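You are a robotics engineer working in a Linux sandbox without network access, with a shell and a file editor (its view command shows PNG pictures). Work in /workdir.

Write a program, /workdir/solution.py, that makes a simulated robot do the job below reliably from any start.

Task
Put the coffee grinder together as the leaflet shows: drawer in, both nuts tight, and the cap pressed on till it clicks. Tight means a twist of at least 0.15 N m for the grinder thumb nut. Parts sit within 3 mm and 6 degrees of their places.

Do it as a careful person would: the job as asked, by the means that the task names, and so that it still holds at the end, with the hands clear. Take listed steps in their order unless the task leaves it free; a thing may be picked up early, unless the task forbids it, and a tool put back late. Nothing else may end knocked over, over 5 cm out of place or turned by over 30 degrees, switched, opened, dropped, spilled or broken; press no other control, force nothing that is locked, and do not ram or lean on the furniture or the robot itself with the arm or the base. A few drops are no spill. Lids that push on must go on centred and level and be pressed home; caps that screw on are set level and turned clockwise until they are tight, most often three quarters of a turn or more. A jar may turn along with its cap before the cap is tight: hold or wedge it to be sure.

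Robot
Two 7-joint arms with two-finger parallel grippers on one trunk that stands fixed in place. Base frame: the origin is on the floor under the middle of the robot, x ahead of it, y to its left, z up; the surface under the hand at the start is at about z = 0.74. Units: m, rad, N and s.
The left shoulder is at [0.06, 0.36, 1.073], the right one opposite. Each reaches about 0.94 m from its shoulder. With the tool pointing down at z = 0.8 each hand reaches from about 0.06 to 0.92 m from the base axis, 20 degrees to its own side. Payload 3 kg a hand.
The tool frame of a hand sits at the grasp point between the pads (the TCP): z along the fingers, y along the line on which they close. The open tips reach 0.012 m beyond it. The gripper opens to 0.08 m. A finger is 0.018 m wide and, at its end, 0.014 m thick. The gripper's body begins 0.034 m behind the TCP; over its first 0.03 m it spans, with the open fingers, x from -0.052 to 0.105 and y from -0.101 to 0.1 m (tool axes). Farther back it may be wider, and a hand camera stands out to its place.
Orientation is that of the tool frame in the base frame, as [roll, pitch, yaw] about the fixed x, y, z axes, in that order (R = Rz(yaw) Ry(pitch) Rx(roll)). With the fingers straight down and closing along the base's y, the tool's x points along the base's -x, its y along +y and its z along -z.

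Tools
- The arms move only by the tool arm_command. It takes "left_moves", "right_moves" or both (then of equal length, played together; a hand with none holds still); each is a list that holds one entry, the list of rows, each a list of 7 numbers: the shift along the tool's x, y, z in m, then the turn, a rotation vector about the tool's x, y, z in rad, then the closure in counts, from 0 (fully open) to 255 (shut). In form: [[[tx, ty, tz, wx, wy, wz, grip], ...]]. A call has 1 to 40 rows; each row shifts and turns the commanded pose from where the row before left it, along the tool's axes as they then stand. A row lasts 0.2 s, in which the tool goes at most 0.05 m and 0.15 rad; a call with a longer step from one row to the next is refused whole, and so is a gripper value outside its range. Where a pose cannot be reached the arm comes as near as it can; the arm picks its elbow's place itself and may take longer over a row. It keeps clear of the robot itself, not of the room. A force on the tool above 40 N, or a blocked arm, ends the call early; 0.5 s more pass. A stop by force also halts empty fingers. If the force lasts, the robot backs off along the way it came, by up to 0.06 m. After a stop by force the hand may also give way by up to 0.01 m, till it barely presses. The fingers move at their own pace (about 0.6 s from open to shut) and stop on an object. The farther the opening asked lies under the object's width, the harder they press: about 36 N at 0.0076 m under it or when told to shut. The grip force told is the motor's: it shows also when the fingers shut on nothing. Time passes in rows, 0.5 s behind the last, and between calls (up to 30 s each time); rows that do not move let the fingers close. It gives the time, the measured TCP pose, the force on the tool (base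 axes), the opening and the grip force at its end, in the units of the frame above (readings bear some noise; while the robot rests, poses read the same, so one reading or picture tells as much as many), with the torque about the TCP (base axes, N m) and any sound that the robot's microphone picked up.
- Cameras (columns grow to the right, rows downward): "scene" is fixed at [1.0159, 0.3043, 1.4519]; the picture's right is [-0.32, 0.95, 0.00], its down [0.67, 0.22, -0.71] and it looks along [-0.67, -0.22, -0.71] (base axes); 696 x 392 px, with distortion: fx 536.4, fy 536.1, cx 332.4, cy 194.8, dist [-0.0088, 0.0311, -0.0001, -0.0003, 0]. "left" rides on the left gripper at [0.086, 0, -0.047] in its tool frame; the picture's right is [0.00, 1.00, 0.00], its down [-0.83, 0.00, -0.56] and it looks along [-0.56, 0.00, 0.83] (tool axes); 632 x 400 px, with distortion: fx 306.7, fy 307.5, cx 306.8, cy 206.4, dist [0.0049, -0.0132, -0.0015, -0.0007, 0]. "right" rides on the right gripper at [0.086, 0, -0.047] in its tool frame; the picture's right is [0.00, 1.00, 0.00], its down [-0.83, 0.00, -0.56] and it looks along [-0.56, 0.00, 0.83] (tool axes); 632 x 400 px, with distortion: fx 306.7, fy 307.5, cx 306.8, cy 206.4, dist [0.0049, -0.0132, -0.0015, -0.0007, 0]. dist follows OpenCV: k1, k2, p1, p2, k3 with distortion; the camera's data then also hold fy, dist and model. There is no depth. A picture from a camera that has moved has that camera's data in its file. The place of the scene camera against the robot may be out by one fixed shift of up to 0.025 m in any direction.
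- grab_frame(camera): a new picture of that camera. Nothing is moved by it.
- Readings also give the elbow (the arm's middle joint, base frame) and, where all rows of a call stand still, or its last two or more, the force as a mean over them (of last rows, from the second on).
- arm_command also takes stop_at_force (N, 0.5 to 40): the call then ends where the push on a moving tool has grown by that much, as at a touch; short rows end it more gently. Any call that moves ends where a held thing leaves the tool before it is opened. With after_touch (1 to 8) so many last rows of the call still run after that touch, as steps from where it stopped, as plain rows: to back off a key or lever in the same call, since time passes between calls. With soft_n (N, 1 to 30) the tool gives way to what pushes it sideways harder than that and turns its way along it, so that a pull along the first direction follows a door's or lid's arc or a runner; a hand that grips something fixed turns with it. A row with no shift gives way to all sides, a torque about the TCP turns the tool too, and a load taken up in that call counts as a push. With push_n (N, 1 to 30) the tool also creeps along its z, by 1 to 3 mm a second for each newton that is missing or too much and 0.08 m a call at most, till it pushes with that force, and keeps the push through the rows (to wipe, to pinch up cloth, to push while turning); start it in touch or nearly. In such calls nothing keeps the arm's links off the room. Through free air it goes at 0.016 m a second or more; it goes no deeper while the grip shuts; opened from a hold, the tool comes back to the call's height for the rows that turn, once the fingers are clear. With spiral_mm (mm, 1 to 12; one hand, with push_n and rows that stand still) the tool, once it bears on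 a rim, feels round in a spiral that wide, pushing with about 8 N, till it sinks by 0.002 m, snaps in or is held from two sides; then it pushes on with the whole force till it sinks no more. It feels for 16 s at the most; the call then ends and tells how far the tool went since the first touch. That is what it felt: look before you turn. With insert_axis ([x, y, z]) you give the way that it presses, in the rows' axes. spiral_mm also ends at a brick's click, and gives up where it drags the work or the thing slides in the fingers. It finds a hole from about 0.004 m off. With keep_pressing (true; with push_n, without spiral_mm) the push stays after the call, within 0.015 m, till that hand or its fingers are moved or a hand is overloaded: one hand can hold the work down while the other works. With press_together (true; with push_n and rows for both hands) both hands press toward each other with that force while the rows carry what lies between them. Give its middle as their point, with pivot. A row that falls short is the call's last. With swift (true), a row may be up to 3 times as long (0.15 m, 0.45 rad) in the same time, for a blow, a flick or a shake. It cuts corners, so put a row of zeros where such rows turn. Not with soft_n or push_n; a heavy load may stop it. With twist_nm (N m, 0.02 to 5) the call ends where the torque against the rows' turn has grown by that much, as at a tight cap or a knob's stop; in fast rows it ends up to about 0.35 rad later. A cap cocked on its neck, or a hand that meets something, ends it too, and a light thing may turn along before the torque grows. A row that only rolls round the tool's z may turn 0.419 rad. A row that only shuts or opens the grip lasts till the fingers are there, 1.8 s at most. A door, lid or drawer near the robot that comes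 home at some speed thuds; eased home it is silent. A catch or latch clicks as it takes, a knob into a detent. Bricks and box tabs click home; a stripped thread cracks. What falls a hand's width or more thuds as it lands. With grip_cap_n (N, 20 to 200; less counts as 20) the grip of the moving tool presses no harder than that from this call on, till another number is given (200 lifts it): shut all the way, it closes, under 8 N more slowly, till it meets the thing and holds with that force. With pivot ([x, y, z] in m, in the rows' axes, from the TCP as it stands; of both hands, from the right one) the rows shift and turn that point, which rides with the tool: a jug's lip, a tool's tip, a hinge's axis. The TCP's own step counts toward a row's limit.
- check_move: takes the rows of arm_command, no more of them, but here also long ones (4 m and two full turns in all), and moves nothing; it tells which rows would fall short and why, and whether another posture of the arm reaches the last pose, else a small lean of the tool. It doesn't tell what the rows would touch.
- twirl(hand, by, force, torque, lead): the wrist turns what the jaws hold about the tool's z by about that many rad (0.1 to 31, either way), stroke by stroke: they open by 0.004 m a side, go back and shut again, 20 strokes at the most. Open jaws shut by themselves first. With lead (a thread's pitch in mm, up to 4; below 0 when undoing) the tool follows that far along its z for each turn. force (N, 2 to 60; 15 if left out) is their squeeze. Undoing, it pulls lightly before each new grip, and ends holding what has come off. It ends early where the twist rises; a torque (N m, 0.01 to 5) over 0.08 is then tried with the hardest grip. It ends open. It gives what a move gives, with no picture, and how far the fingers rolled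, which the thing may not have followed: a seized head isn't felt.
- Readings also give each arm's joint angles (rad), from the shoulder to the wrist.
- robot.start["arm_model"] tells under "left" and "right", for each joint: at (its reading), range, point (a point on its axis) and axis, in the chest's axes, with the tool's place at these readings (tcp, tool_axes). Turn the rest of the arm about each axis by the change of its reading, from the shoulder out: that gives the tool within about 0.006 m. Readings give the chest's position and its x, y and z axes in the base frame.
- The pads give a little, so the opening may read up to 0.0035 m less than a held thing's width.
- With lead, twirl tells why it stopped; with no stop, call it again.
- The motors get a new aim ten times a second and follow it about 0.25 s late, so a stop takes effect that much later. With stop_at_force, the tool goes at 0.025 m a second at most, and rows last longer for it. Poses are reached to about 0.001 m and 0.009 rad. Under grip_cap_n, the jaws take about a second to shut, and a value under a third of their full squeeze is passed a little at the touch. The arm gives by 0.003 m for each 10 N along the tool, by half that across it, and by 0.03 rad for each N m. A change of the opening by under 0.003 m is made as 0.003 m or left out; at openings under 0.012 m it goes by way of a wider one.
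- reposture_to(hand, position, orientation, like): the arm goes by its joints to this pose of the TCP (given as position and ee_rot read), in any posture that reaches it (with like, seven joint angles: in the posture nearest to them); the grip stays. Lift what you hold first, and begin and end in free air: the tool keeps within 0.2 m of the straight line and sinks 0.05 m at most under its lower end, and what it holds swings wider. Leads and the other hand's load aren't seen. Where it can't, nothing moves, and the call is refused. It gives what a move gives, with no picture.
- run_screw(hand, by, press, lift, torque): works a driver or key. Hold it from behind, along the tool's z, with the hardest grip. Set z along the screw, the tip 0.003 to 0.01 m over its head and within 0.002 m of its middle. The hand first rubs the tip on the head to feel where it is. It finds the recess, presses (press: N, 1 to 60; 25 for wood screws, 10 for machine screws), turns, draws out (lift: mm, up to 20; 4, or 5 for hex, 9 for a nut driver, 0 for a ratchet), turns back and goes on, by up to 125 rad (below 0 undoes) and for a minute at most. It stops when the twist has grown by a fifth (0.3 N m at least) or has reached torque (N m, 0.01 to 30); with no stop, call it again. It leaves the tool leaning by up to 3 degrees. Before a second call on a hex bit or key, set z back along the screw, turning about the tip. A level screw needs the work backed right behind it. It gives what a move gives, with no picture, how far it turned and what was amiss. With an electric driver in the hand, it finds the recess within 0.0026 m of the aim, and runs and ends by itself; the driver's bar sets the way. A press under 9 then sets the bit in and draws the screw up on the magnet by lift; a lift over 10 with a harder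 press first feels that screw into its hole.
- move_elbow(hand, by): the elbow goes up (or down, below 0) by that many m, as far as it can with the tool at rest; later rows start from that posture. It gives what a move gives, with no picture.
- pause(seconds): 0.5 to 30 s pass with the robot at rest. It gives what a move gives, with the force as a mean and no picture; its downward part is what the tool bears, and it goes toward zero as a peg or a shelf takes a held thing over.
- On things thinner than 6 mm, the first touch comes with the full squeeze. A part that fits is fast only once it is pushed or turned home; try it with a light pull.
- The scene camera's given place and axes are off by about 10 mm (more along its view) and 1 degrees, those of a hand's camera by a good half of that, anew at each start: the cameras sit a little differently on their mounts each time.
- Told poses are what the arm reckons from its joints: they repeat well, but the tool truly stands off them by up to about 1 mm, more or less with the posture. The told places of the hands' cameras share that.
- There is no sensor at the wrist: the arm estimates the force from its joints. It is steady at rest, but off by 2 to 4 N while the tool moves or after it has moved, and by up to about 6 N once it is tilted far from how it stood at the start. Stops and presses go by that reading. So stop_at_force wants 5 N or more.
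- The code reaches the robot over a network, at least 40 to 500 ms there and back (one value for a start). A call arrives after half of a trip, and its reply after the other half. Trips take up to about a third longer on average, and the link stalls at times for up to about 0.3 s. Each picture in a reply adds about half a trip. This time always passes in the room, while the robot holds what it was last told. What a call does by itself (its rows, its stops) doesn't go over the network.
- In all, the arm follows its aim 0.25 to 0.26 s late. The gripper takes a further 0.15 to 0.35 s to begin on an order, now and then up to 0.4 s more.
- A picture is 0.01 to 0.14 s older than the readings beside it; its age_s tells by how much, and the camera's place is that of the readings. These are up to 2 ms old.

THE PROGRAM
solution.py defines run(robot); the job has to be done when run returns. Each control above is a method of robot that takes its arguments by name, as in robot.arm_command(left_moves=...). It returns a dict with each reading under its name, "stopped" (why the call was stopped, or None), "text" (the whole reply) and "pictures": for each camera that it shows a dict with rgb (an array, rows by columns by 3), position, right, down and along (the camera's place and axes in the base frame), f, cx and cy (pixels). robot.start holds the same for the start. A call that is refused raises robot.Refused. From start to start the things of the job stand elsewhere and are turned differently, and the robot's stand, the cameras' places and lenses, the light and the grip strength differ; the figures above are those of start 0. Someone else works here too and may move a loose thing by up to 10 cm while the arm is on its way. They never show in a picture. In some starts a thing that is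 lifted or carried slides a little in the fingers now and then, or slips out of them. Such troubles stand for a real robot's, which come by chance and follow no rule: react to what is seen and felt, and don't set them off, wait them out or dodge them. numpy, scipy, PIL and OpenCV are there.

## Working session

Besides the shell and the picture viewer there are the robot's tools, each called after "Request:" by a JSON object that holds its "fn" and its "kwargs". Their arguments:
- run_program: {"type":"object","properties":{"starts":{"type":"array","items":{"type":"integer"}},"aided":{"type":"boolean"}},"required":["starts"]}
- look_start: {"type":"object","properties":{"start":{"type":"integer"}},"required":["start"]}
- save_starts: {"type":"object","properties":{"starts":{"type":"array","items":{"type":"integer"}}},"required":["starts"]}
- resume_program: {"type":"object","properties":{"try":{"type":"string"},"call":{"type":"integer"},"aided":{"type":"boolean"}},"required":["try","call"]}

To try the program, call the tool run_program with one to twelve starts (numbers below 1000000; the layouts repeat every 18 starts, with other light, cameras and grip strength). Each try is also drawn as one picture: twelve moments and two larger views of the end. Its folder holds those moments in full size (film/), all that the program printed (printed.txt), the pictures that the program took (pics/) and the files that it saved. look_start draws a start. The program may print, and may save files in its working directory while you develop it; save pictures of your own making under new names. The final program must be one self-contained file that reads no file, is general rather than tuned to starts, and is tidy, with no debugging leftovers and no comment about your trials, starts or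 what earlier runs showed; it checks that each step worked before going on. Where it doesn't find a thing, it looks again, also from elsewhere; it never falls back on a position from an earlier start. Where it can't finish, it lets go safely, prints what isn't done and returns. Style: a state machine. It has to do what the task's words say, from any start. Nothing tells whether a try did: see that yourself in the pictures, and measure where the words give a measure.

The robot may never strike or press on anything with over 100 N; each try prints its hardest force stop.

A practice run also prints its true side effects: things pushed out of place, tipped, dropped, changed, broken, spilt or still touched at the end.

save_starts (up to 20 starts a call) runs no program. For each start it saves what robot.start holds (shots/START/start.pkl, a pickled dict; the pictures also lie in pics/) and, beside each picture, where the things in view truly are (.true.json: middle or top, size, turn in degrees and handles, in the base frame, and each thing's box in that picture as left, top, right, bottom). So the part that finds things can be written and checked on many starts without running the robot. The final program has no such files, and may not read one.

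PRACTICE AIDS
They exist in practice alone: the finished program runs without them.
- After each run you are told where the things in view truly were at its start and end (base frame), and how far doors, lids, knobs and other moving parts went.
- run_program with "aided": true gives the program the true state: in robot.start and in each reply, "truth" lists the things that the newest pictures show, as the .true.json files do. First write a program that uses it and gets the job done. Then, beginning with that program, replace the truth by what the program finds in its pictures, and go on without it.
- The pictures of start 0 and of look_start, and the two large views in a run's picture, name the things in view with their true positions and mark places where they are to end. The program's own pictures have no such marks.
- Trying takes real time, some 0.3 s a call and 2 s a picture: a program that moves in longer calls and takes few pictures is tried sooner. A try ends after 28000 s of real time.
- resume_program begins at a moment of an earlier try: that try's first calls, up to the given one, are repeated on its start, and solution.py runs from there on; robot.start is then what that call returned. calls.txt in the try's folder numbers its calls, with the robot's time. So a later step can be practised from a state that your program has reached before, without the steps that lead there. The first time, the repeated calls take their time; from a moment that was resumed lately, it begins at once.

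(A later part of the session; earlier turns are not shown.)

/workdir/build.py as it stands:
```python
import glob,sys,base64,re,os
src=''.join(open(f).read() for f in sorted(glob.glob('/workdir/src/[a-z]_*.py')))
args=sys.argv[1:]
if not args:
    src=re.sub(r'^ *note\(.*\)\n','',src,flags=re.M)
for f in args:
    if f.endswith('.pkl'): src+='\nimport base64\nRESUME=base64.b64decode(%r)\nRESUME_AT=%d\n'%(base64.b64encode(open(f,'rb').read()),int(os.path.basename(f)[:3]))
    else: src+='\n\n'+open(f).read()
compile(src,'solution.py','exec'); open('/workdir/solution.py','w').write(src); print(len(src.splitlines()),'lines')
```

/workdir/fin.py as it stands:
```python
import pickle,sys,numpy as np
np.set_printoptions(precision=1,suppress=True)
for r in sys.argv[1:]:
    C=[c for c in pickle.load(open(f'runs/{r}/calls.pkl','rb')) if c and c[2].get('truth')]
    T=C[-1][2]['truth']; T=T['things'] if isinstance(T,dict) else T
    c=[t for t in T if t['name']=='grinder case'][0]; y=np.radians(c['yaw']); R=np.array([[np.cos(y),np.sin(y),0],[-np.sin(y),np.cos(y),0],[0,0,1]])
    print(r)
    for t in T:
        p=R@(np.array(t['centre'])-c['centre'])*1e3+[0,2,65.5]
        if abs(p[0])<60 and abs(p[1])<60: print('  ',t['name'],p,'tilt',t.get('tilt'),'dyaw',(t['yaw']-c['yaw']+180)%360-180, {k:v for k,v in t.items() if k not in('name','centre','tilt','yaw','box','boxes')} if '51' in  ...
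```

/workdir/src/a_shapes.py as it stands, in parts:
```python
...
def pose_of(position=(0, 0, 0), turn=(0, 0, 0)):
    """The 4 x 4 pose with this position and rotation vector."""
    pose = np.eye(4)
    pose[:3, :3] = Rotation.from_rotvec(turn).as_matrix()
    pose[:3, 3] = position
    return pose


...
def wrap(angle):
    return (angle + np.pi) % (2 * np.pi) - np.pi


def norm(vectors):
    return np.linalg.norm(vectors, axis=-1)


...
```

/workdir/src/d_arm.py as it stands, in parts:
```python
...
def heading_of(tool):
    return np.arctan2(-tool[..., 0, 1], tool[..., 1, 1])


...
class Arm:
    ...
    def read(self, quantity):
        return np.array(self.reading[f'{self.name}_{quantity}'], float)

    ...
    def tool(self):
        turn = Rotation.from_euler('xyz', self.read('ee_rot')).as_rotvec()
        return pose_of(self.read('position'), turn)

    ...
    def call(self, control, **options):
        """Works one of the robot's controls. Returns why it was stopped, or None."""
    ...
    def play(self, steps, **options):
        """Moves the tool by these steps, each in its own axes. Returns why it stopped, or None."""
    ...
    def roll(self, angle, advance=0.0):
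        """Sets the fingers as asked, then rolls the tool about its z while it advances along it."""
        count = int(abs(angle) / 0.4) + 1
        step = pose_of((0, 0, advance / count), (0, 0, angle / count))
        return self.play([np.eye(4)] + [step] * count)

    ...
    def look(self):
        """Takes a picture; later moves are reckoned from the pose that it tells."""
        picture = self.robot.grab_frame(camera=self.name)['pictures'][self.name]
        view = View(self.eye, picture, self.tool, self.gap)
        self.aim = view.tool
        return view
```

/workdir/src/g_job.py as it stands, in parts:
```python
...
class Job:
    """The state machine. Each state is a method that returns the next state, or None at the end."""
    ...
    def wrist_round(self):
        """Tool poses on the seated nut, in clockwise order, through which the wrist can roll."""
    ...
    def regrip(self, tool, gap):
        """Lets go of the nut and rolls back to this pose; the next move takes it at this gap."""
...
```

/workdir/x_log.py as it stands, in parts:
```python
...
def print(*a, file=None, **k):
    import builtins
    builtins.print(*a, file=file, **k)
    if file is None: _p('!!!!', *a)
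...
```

```bash
cd /workdir; ./lg 019_start52 290 384 | grep -v "feel short\| miss \|fit case\|elbow\|shift" | cut -c1-170; python3 - <<'E'
import pickle,numpy as np
C=pickle.load(open('/workdir/runs/019_start52/calls.pkl','rb')); last=None
for i in list(range(296,382)):
    n,k,r=C[i]; T=r.get('truth') or []; T=T['things'] if isinstance(T,dict) else T
    s=[(t['centre'],t['yaw'],t['tilt']) for t in T if 'thumb' in t['name'] and abs(t['centre'][0]-.56)>.02]
    if s and s!=last: print(i+1,s); last=s
print([ (i+1,r['heard']) for i,(n,k,r) in enumerate(C) if r.get('heard')])
import glob
for f in sorted(glob.glob('/workdir/runs/01[79]*/calls.pkl')):
    C=pickle.load(open(f,'rb')); print(f[14:-10],[max(r.get(h+'_grip_force',0) for n,k,r in C) for h in('left','right')],end='; ')
E
```

```text
291 == check nut 1 t 616.7 real 2481
292 fit nut 1 0.78 [560.8 -58. 860.5 0.4 0.1 -175.3] | [1.2 0.1 -0.5] tilt 0
292 CHECK nut 1 True [-0.1 -0.1 0.1 -0.1 0.3 0.1]
292 == choose nut 1 t 616.7 real 2484
292 == pick nut 2 t 616.7 real 2484
292 plan right tilt 0 drop 0 cost 1.2 
297 fit nut 2 0.75 [297.4 109.3 740 0 0 -4.1] | [-0.4 -0.3 -0.1] tilt 0
300 fit nut 2 0.72 [297.2 109.4 740.2 0 0 -8.6] | [-0.2 -0.4 -0.2] tilt 0
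303 == insert nut 2 t 645.7 real 2552
305 text: heard: thud stopped in row 11 (right hand): the held thing left the tool; the commanded pose is now the measured one
305 !!!! nut 2: the move was stopped: stopped in row 11 (right hand): the held thing left the tool; the commanded pose is now the measured one
305 == recover nut 2 t 650.4 real 2571
311 == check nut 2 t 663.4 real 2599
312 fit nut 2 0.04 [461.8 -65.2 871.8 0.6 -0.2 -175.4] | [100.2 7.1 -11.8] tilt 0
316 fit nut 2 0.04 [462.2 -66.2 867.7 0.8 1.2 -175.3] | [99.8 8.3 -7.7] tilt 0
316 !!!! nut 2: the nut is not at its seat
316 == recover nut 2 t 676.4 real 2627
317 == survey nut 2 t 680.8 real 2635
342 == choose nut 2 t 744.4 real 2825
342 == pick nut 2 t 744.4 real 2825
342 plan left tilt 0 drop 0 cost 0.6 
344 fit nut 2 0.52 [361.1 30.5 740 0 0 -2.4] | [-0.1 -0.5 0.] tilt 180
347 fit nut 2 0.48 [361.1 30.6 740.1 0 0 5.5] | [-0.1 -0.6 -0.1] tilt 180
350 == insert nut 2 t 788.5 real 2913
352 held nut 2 0.63 [0.2 0.1 0 0 0.1 0.] | [0.5 -0.1 -0.5] tilt 180
354 held nut 2 0.53 [-0.1 0 0 0 0.3 0.] | [0.1 0.2 -0.9] tilt 180
356 entered 124.72364905189758
357 == run_down nut 2 t 802.0 real 2960
360 stroke [462.3 -65.1 882.7] [0.1 -1.5 1.6] [4. -6. -27.] 0.1
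363 stroke [462.2 -65.8 882.1] [0.9 -0.5 1.7] [6. -23. -21.] 0.0
366 stroke [460.8 -65.8 880.2] [-0.5 -0.9 0.1] [37. -21. -15.] 2.5
369 stroke [461.2 -66.3 879.7] [-2.4 0.9 0.6] [-22. -50 -19.] 2.6
372 stroke [461.9 -66.2 878.8] [-0.3 -0.9 -0.7] [19. -10 -7.] 2.1
375 stroke [461.2 -66.1 878.6] [-0.1 -1.1 1.] [-3. -14. -13.] 2.3
378 stroke [462.2 -65.8 877.6] [-0.7 -3.3 1.4] [19. -17. 3.] 2.0
381 stroke [462. -66.4 876.5] [-2.2 -1.6 0.4] [8. -37. -6.] 2.4
381 == tighten nut 2 t 891.4 real 3306
297 [([0.297, 0.109, 0.747], 59.0, 0)]
303 [([0.297, 0.109, 0.767], 59.0, 0)]
304 [([0.297, 0.11, 0.767], 59.0, 0)]
305 [([0.362, 0.029, 0.749], 130.0, 170)]
306 [([0.361, 0.03, 0.747], 129.0, 180)]
315 [([0.361, 0.03, 0.747], 129.0, 180), ([0.88, -0.125, 0.747], 180.0, 0)]
317 [([0.361, 0.03, 0.747], 129.0, 180)]
324 [([0.361, 0.03, 0.747], 129.0, 180), ([0.88, -0.125, 0.747], 180.0, 0)]
326 [([0.361, 0.03, 0.747], 129.0, 180)]
332 [([0.361, 0.03, 0.747], 129.0, 180), ([0.88, -0.125, 0.747], 180.0, 0)]
339 [([0.361, 0.03, 0.747], 129.0, 180)]
348 [([0.362, 0.03, 0.747], 129.0, 180)]
350 [([0.362, 0.03, 0.768], 129.0, 180)]
351 [([0.462, -0.066, 0.922], 76.0, 180)]
353 [([0.462, -0.066, 0.883], 74.0, 180)]
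355 [([0.462, -0.066, 0.879], 74.0, 180)]
356 [([0.462, -0.066, 0.872], 74.0, 180)]
357 [([0.462, -0.066, 0.867], 74.0, 180)]
360 [([0.462, -0.066, 0.867], 67.0, 180)]
363 [([0.462, -0.066, 0.867], 61.0, 180)]
366 [([0.462, -0.067, 0.867], 152.0, 180)]
369 [([0.461, -0.067, 0.867], -117.0, 180)]
370 [([0.461, -0.066, 0.867], -117.0, 180)]
372 [([0.462, -0.067, 0.867], -28.0, 180)]
373 [([0.462, -0.067, 0.867], -27.0, 180)]
375 [([0.461, -0.066, 0.867], 62.0, 180)]
376 [([0.462, -0.066, 0.867], 62.0, 180)]
378 [([0.462, -0.066, 0.867], 153.0, 180)]
381 [([0.462, -0.066, 0.867], -117.0, 180)]
[(305, 'thud'), (624, 'snap')]
017_start49 [39.7, 0.2]; 017_start50 [20.3, 0.2]; 017_start51 [35.7, 35.7]; 019_start52 [22.7, 22.8]; 019_start53 [25.6, 25.6]; 019_start57 [21.4, 21.6]; 019_start60 [0.2, 0.2]; 
```

```bash
cd /workdir; ls runs/019_start52/snaps | tr '\n' ' '; cat > x_tw.py <<'E'
def _yaw(j):
    j.arm.look(); T=_TRUTH[0]; T=T['things'] if isinstance(T,dict) else T
    n=min([t for t in T if 'thumb' in t['name']],key=lambda t:norm(t['centre']-j.arm.tool[:3,3])); c=[t for t in T if t['name']=='grinder case']
    return n['yaw'],c[0]['yaw'] if c else None
def _tighten(self):
    arm,tools=self.arm,self.wrist_round(); print('tools',len(tools),_yaw(self)); start=tools[len(tools)//3]
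    def trial(gap,tw,step=0.06,n=11):
        self.regrip(start,gap); arm.play([np.eye(4)]); m0=arm.read('moment')[2]; h0=heading_of(arm.tool)
        st=arm.play([pose_of(turn=(0,0,step))]*n,twist_nm=tw)
        return '%s%.2f/%.2f'%('S' if st else '-',wrap(h0-heading_of(arm.tool)),arm.read('moment')[2]-m0),st
    for tw in (0.1,0.15,0.2,0.3):
        print('free',tw,[trial(0.03,tw)[0] for _ in range(3)])
    for tw in (0.15,0.2,0.25,0.3,0.4):
        R=[trial(0,tw) for _ in range(3)]; print('grip',tw,[r[0] for r in R],_yaw(self),R[0][1])
    self.regrip(start,0); arm.play([np.eye(4)]); m=[]
    for _ in range(24):
        arm.play([pose_of(turn=(0,0,0.045))]); m.append(round(arm.read('moment')[2]-np.mean(self.idle_twists),2))
    print('profile',[float(x) for x in m],_yaw(self))
    self.regrip(start,0); arm.roll(1.6); print('fast',_yaw(self))
    for tq in (0.17,0.3):
        self.regrip(start,0.03); arm.play([np.eye(4)])
        arm.call('twirl',hand=arm.name,by=2.0,force=60,torque=tq,lead=1.0); arm.aim=arm.tool
        print('twirl',tq,[l for l in arm.reading['text'].splitlines() if not l.startswith(('left','right','chest','truth'))],_yaw(self))
    return None
Job.tighten=_tighten
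E
python3 build.py x_log.py runs/019_start52/snaps/171_tighten.pkl x_tw.py
```

```text
030_choose.pkl 030_pick.pkl 038_slide_in.pkl 047_push_drawer.pkl 053_check.pkl 054_choose.pkl 054_pick.pkl 062_insert.pkl 071_check.pkl 072_choose.pkl 072_pick.pkl 080_insert.pkl 089_check.pkl 090_choose.pkl 090_pick.pkl 098_insert.pkl 107_check.pkl 108_choose.pkl 108_pick.pkl 117_insert.pkl 131_check.pkl 132_choose.pkl 132_pick.pkl 140_insert.pkl 147_run_down.pkl 171_tighten.pkl 227_check.pkl 228_run_down.pkl 237_tighten.pkl 291_check.pkl 292_choose.pkl 292_pick.pkl 303_insert.pkl 305_recover.pkl 311_check.pkl 316_recover.pkl 342_choose.pkl 342_pick.pkl 350_insert.pkl 357_run_down.pkl 381_tighten.pkl 437_check.pkl 438_run_down.pkl 445_tighten.pkl 501_check.pkl 502_run_down.pkl 509_tighten.pkl 565_check.pkl 566_choose.pkl 566_pick.pkl 574_insert.pkl 583_check.pkl 584_choose.pkl 584_pick.pkl 592_insert.pkl 601_check.pkl 602_choose.pkl 602_pick.pkl 610_insert.pkl 620_check.pkl 621_press_cap.pkl 627_check.pkl 2263 lines
```

Request:
{"fn": "resume_program", "kwargs": {"try": "019_start52", "call": 171, "aided": true}}

```text
start 52: the program ran to its end; ended at 707 s after 156 calls; force stops 0; side effects: none; picture: runs/020_start52/film.png
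truly, at the start (base frame, m): grinder case middle [0.514, -0.064, 0.805], turned -174.0 degrees; grounds drawer middle [0.458, 0.111, 0.758], turned 72.0 degrees; grinding ring middle [0.339, 0.054, 0.752], turned -104.0 degrees; grinder spindle middle [0.64, -0.093, 0.798], turned -172.0 degrees; brass hopper middle [0.773, -0.019, 0.758], turned 9.0 degrees; green bridge middle [0.328, -0.151, 0.756], turned 180.0 degrees; black spacer middle [0.552, 0.064, 0.75], turned 169.0 degrees; grinder crank middle [0.671, 0.047, 0.759], turned -103.0 degrees; grinder thumb nut middle [0.364, -0.02, 0.747], turned 175.0 degrees; grinder thumb nut middle [0.297, 0.109, 0.747], turned 59.0 degrees; red dome cap middle [0.616, 0.024, 0.748], turned -71.0 degrees; grinder leaflet middle [0.516, -0.293, 0.873], turned 179.0 degrees; spindle block middle [0.64, -0.093, 0.75], turned -172.0 degrees; box leaflet middle [0.58, -0.506, 0.873], turned 0.0 degrees; bridge rest middle [0.328, -0.151, 0.746], turned 180.0 degrees; centre cap middle [0.82, -0.125, 0.748], turned 180.0 degrees
truly, at the end (base frame, m): grinder case middle [0.514, -0.064, 0.805], turned -174.0 degrees; grounds drawer middle [0.51, -0.034, 0.768], turned -174.0 degrees; grinding ring middle [0.514, -0.062, 0.812], turned -137.0 degrees; grinder spindle middle [0.514, -0.061, 0.852], turned -177.0 degrees; brass hopper middle [0.513, -0.062, 0.83], turned -179.0 degrees; green bridge middle [0.514, -0.062, 0.856], turned -174.0 degrees; black spacer middle [0.552, 0.064, 0.75], turned 169.0 degrees; grinder crank middle [0.671, 0.047, 0.759], turned -103.0 degrees; grinder thumb nut middle [0.564, -0.057, 0.867], turned 89.0 degrees; grinder thumb nut middle [0.297, 0.109, 0.747], turned 59.0 degrees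; red dome cap middle [0.616, 0.024, 0.748], turned -71.0 degrees; spindle block middle [0.64, -0.093, 0.75], turned -172.0 degrees; grinder leaflet middle [0.516, -0.293, 0.873], turned 179.0 degrees; centre cap middle [0.82, -0.125, 0.748], turned 180.0 degrees; clock thumb nut middle [0.88, -0.125, 0.747], turned 180.0 degrees; short hour hand middle [0.854, -0.185, 0.745], turned 180.0 degrees
tools 28 (137.0, -174.0)
free 0.1 ['S0.01/-0.04', 'S0.10/0.23', '-0.66/-0.18']
free 0.15 ['-0.67/-0.01', 'S0.12/0.07', 'S0.21/0.00']
free 0.2 ['-0.66/-0.06', 'S0.41/-0.01', 'S0.50/-0.06']
free 0.3 ['-0.66/-0.27', '-0.67/-0.07', '-0.66/0.10']
grip 0.15 ['S0.50/-0.20', 'S0.08/-0.09', 'S0.57/-0.14'] (93.0, -174.0) stopped in row 10 (left hand): the torque grew by the amount asked; the commanded pose is now the measured one
grip 0.2 ['S0.03/0.03', 'S0.04/-0.01', 'S0.05/-0.13'] (93.0, -174.0) stopped in row 2 (left hand): the torque grew by the amount asked; the commanded pose is now the measured one
grip 0.25 ['S0.06/0.19', 'S0.04/0.09', 'S0.04/0.06'] (93.0, -174.0) stopped in row 3 (left hand): the torque grew by the amount asked; the commanded pose is now the measured one
grip 0.3 ['-0.66/0.18', 'S0.24/-0.13', 'S0.08/0.10'] (92.0, -174.0) None
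grip 0.4 ['S0.14/0.04', 'S0.08/0.16', 'S0.65/0.33'] (91.0, -174.0) stopped in row 4 (left hand): the torque grew by the amount asked; the commanded pose is now the measured one
profile [0.19, 0.26, 0.23, 0.23, 0.39, 0.26, 0.21, 0.09, 0.01, 0.11, 0.13, -0.04, 0.14, 0.16, 0.3, 0.23, 0.25, 0.22, 0.04, 0.15, 0.18, 0.13, 0.0, -0.04] (89.0, -174.0)
fast (89.0, -175.0)
twirl 0.17 ['t: 683.4', 'fingers rolled: 0.035', 'strokes: 2', 'stopped: the twist at the wrist rose to the torque asked for'] (89.0, -174.0)
twirl 0.3 ['t: 705.8', 'fingers rolled: 2.007', 'strokes: 3'] (89.0, -174.0)
```

```bash
cd /workdir; python3 - <<'E'
import pickle,numpy as np,re
C=pickle.load(open('/workdir/runs/020_start52/calls.pkl','rb'))
P=[r for c in C if c for n,k,r in [c] if n=='arm_command' and len(k['left_moves'][0])==1 and abs(k['left_moves'][0][0][5]-.045)<1e-6]
print([round(r['left_finger_gap']*1e3,1) for r in P]); print([r['left_grip_force'] for r in P])
for run,rng,h in (('019_start52',(171,227),'left'),('019_start52',(381,437),'left'),('019_start53',(218,274),'right'),('019_start53',(383,420),'left'),('017_start49',(165,180),'left')):
    C=pickle.load(open(f'/workdir/runs/{run}/calls.pkl','rb'))
    P=[r for n,k,r in C[rng[0]:rng[1]] if n=='arm_command' and abs(k[h+'_moves'][0][-1][5]-.18)<1e-6]
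    print(run,[round(r[h+'_finger_gap']*1e3,1) for r in P])
C=pickle.load(open(f'/workdir/runs/019_start52/calls.pkl','rb'))
print([(round(r['left_finger_gap']*1e3,1),r['left_grip_force'],k['left_moves'][0][-1][6]) for n,k,r in C[147:171] if n=='arm_command'][:9])
C=pickle.load(open(f'/workdir/runs/019_start53/calls.pkl','rb'))
print([(round(r['left_finger_gap']*1e3,1),r['left_grip_force'],k['left_moves'][0][-1][6]) for n,k,r in C[359:383] if n=='arm_command'][:9])
E
./lg 019_start53 176 186 | cut -c1-150; ./lg 019_start53 452 | grep -v "elbow\|shift" | cut -c1-150;  ./lg 019_start52 610 | grep -v "elbow\|shift" | cut -c1-150; python3 fin.py 019_start52 019_start53
```

```text
[22.8, 22.8, 22.8, 23.0, 23.1, 23.2, 23.2, 23.2, 23.2, 23.1, 23.0, 22.8, 22.8, 22.8, 23.0, 23.0, 23.1, 23.2, 23.2, 23.2, 23.2, 23.1, 23.0, 22.8]
[21.9, 22.0, 22.1, 22.1, 22.5, 21.8, 21.7, 21.9, 22.0, 22.2, 21.9, 22.5, 22.4, 22.0, 22.2, 21.8, 21.8, 22.0, 21.9, 22.1, 21.2, 21.7, 21.6, 21.8]
019_start52 [23.2, 23.2, 23.2, 23.2, 22.8, 22.8, 23.2, 23.1, 23.2, 23.2, 23.0, 23.2, 23.2, 22.8, 23.2, 23.1, 23.2, 23.2, 22.8, 23.2, 23.2, 22.8, 23.2, 23.1]
019_start52 [22.5, 22.5, 22.5, 22.5, 22.5, 22.5, 22.5, 22.5, 23.0, 23.0, 23.0, 23.0, 23.0, 23.0, 23.0, 23.0, 23.0, 23.0, 23.0, 23.0, 23.0, 23.0, 23.0, 23.0]
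019_start53 [23.1, 23.1, 23.2, 22.8, 22.8, 23.2, 23.0, 23.0, 23.2, 22.8, 23.2, 23.1, 22.8, 23.2, 23.0, 22.7, 23.1, 22.8, 23.2, 23.1, 22.8, 23.2, 23.1, 22.8]
019_start53 [22.8, 22.8, 22.8, 23.2, 23.0, 23.0, 23.2, 23.0, 23.2, 23.1, 22.8, 23.2, 23.1, 22.8, 23.2, 23.1]
017_start49 [22.8, 22.4, 22.4, 22.4, 23.2, 22.4]
[(29.8, 0.1, 161), (29.8, 0.0, 161), (23.2, 3.4, 186), (29.3, 0.1, 161), (29.3, 0.1, 161), (23.2, 4.5, 186), (29.3, 0.0, 161), (29.3, 0.0, 161), (23.4, 5.3, 186)]
[(30.0, 0.0, 161), (30.0, 0.0, 161), (22.8, 19.6, 186), (29.8, 0.1, 161), (29.8, 0.2, 161), (22.8, 19.9, 186), (29.8, 0.0, 161), (29.8, 0.0, 161), (22.8, 19.0, 186)]
176 == insert nut 1 t 322.0 real 1137
178 held nut 1 0.82 [0 0.1 0 0 0 0.] | [0.3 0.3 -0.5] tilt 0
178 fit case 0.60 [649.8 -18.5 740.5 0 0 -11.4] | [-0.2 1.5 -1.] tilt 0 dyaw 0.4
179 feel short 0.5 [-0.9 -0.9 2.] gap 22.7 z 153.1
180 held nut 1 0.75 [0 0 0 0 0.1 0.] | [0.3 0.6 -0.1] tilt 0
180 fit case 0.65 [650 -18.5 740.5 0 0 -11.5] | [-0.4 1.5 -1.] tilt 0 dyaw 0.5
181 feel short -0.2 [-0.7 -1. 1.4] gap 22.7 z 148.9
182 feel short 4.3 STOP [-1.7 0 1.3] gap 22.7 z 145.7
182 entered 129.07750518373317
183 text: the right tool went since the first touch: [0.0015, 0.0054, -0.0002]
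183 grope 125.37831893704465
184 == run_down nut 1 t 341.5 real 1227
186 feel short 13.5 STOP [0.4 -0.6 1.8] gap 29.7 z 152.0
186 !!!! nut 1: the fingers met something on the way to the nut
186 == recover nut 1 t 347.8 real 1236
453 == insert crank t 748.5 real 3014
455 held crank 0.63 [0.1 0.1 -0.1 0 0 0.] | [0.1 0.6 -1.4] tilt 0 dyaw 0.9
455 fit case 0.80 [651.2 -13. 740.1 0 0 -13.8] | [0.4 0 -0.6] tilt 0 dyaw -0.2
455 fit spindle 0.84 [650.3 -13.6 800.1 0.5 -0.4 -13.8] | [0.1 1. -0.1] tilt 0
456 feel short 0.3 [-0.4 -0.1 0.6] gap 18.3 z 187.9
457 held crank 0.63 [0 0 0 0 0 0.] | [0.4 0.9 -1.6] tilt 0 dyaw 0.9
457 fit case 0.83 [651.1 -13. 740.1 0 0 -13.8] | [0.4 0.1 -0.6] tilt 0 dyaw -0.2
458 feel short -0.6 [-0.2 -0.4 0.9] gap 18.3 z 183.2
459 feel short 0.2 [-0.5 -0.5 -0.1] gap 18.3 z 175.9
459 entered 157.5005698493045
460 feel short 0.9 [0.9 -0.7 1.4] gap 18.3 z 159.3
462 feel short -0.3 [-0.2 -0.1 -1.4] gap 25.3 z 188.4
462 == check crank t 762.4 real 3077
463 fit case 0.84 [651. -13.1 740.2 0 0 -13.8] | [0.5 0.2 -0.7] tilt 0 dyaw -0.2
463 fit crank 0.73 [651.1 -13.9 881.8 2. 4.4 -14.4] | [0.7 0.9 -1.8] tilt 5 dyaw 0.3
463 CHECK crank False [-1. -0.8 1.6 1.5 0.6 -0.6]
463 == choose crank t 762.4 real 3079
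463 == pick cap t 762.4 real 3079
463 plan left tilt 0 drop 0 cost 1.2 
465 fit cap 0.97 [325.2 -171.7 740.1 0 0 -17.] | [0.8 1.8 -0.1] tilt 0
467 feel short -0.2 [0.7 -0.5 2.1] gap 32.3 z 14.4
468 fit cap 0.93 [325.3 -171.9 740.2 0 0 -14.5] | [0.7 2. -0.2] tilt 0
468 miss [-0.1 -0.1 0.2]
471 == insert cap t 773.0 real 3107
473 held cap 0.52 [0.1 -0.1 0 0 0 0.] | [-0.8 1.1 -0.7] tilt 0
473 fit case 0.74 [652. -13.1 740.2 0 0 -14.1] | [-0.5 0.2 -0.7] tilt 0 dyaw 0.1
473 fit crank 0.58 [652.4 -14.9 880.2 0.9 3.9 -14.] | [-0.5 1.3 -0.6] tilt 5 dyaw 0.0
474 feel short -0.5 [0.7 0.3 0.1] gap 16.7 z 183.9
475 held cap 0.48 [0 0 0 0 0 -0.] | [0.1 1.1 -0.6] tilt 0
475 fit case 0.68 [651.2 -12.7 740.2 0 0 -14.] | [0.4 -0.2 -0.7] tilt 0 dyaw -0.0
475 fit crank 0.54 [651.9 -14.9 880.3 1.1 4.1 -13.9] | [-0.1 1.3 -0.5] tilt 5 dyaw -0.1
476 feel short 0.3 [0.1 -0.1 0.] gap 16.7 z 181.5
477 feel short -0.4 [-0.7 1.1 1.] gap 16.7 z 173.6
477 entered 159.14573676543563
478 feel short 19.8 [-10.4 6.7 32.4] gap 16.5 z 169.4
478 pressed False 
481 feel short 0.3 [-1.4 -0.8 -0.5] gap 24.4 z 200.1
481 == check cap t 792.4 real 3232
482 fit case 0.81 [651.5 -13. 740.2 0 0 -13.9] | [0 0.1 -0.7] tilt 0 dyaw -0.1
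482 fit cap 0.85 [652.3 -14. 899.2 0.4 -0.9 -13.9] | [0.8 -0.9 -1.2] tilt 2
482 CHECK cap False [-0.7 -0.8 1.9 0.5 -0.8 0.1]
482 == amend cap t 792.4 real 3234
482 !!!! cap: it is not home yet
482 == press_cap cap t 792.4 real 3234
484 feel short 4.0 STOP [-1. -0.9 2.] gap 0.0 z 187.2
485 text: heard: snap
485 feel short 22.7 STOP [-1.7 1.1 5.1] gap 0.0 z 185.9
485 pressed True snap
487 feel short 0.3 [-0.1 0.8 -0.1] gap 0.0 z 215.6
488 == check cap t 807.0 real 3315
489 fit case 0.82 [651.6 -13.2 740.1 0 0 -14.] | [0 0.2 -0.6] tilt 0 dyaw 0.0
489 fit cap 0.86 [652.7 -14. 898.6 0.2 -0.7 -14.] | [0.4 -1. -1.6] tilt 2
489 CHECK cap True [-0.5 -0.5 1.5 0.3 -0.7 0.]
489 == finish cap t 807.0 real 3316
490 END real 3330
610 == insert cap t 1253.9 real 4889
612 held cap 0.51 [0.2 0 0 0 0 0.] | [0.4 1.1 0.] tilt 0
612 fit case 0.71 [510 -61.2 740.1 0 0 -175.8] | [0.9 -0.9 -0.6] tilt 0 dyaw -0.2
612 fit crank 0.78 [509.5 -61.3 880.2 5.6 -0.8 -175.9] | [0.6 0.7 -0.8] tilt 6 dyaw 1.0
613 feel short 0.4 [-0.4 -0.1 0.9] gap 17.4 z 185.1
614 held cap 0.50 [-0.1 0 0 0 0 0.] | [0.2 0.2 0.2] tilt 0
614 fit case 0.77 [510.1 -61.1 740.2 0 0 -175.8] | [0.7 -0.9 -0.7] tilt 0 dyaw -0.2
614 fit crank 0.81 [509.6 -61.5 880.3 5.7 -1.4 -176.3] | [0.5 0.6 -0.9] tilt 6 dyaw 1.3
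615 feel short -0.1 [-0.5 -1.5 0.5] gap 17.4 z 181.0
616 feel short -0.0 [0.6 -0.6 1.] gap 17.4 z 173.5
616 entered 159.32369935782597
617 feel short 18.4 STOP [-3. 1.6 3.2] gap 17.4 z 167.9
617 pressed False 
620 feel short -0.2 [0.1 -2. 0.] gap 24.4 z 197.8
620 == check cap t 1274.3 real 5012
621 fit case 0.72 [509.9 -61.1 740.2 0 0 -175.8] | [1. -1. -0.7] tilt 0 dyaw -0.2
621 fit cap 0.85 [508.3 -61.3 898.9 0.3 0.3 -175.8] | [0.8 -0.7 -0.9] tilt 2
621 CHECK cap False [-0.3 0.2 1.7 -0.2 0.2 0.]
621 == amend cap t 1274.3 real 5014
621 !!!! cap: it is not home yet
621 == press_cap cap t 1274.3 real 5014
623 feel short 3.4 STOP [-0.9 -0.6 2.6] gap 0.0 z 185.7
624 text: heard: snap
624 feel short 22.8 STOP [-2.4 0.7 2.8] gap 0.0 z 184.5
624 pressed True snap
626 feel short 0.2 [-1.2 -2. -1.7] gap 0.0 z 214.3
627 == check cap t 1290.6 real 5107
628 fit case 0.72 [510 -60.8 740.1 0 0 -175.8] | [0.8 -1.2 -0.6] tilt 0 dyaw -0.2
628 fit cap 0.88 [508.4 -61. 898.2 -0.4 0.1 -175.8] | [0.6 -1. -1.2] tilt 2
628 CHECK cap True [-0.2 0.1 1.1 -0.1 -0.2 -0.]
628 == finish cap t 1290.6 real 5109
629 END real 5126
019_start52
   grinder case [ 0.   2.  65.5] tilt 0 dyaw 0.0 
   grounds drawer [  1.8 -29.2  28.5] tilt 0 dyaw 0.0 
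   grinding ring [-0.2 -1.  72.5] tilt 0 dyaw 37.0 
   grinder spindle [  0.8  -1.1 113.5] tilt 2 dyaw -3.0 
   brass hopper [ 0.9 -0.1 90.5] tilt 0 dyaw -5.0 
   green bridge [ -0.2  -1.  116.5] tilt 0 dyaw 0.0 
   black spacer [  0.8  -1.1 130.5] tilt 2 dyaw -156.0 
   grinder crank [ 39.    0.3 156.5] tilt 5 dyaw 1.0 
   grinder thumb nut [-49.3  -0.6 127.5] tilt 0 dyaw -96.0 
   grinder thumb nut [ 49.9  -0.5 127.5] tilt 180 dyaw 48.0 
   red dome cap [  1.9  -0.1 165.5] tilt 2 dyaw 136.0 
019_start53
   grinder case [ 0.   2.  65.5] tilt 0 dyaw 0.0 
   grounds drawer [ -0.7 -28.1  28.5] tilt 0 dyaw 1.0 
   grinding ring [-1.5 -0.4 72.5] tilt 0 dyaw 12.0 
   grinder spindle [ -0.2  -1.2 113.5] tilt 2 dyaw -163.0 
   brass hopper [-0.5 -0.2 90.5] tilt 0 dyaw 0.0 
   green bridge [ -0.5  -0.2 116.5] tilt 0 dyaw 0.0 
   black spacer [ -0.2  -1.2 130.5] tilt 1 dyaw -73.0 
   grinder crank [ 39.   -1.7 156.5] tilt 5 dyaw 0.0 
   grinder thumb nut [ 50.    0.  127.5] tilt 0 dyaw -135.0 
   grinder thumb nut [-50.   -0.2 127.5] tilt 0 dyaw -171.0 
   red dome cap [  1.9  -1.6 165.5] tilt 2 dyaw 23.0 
```

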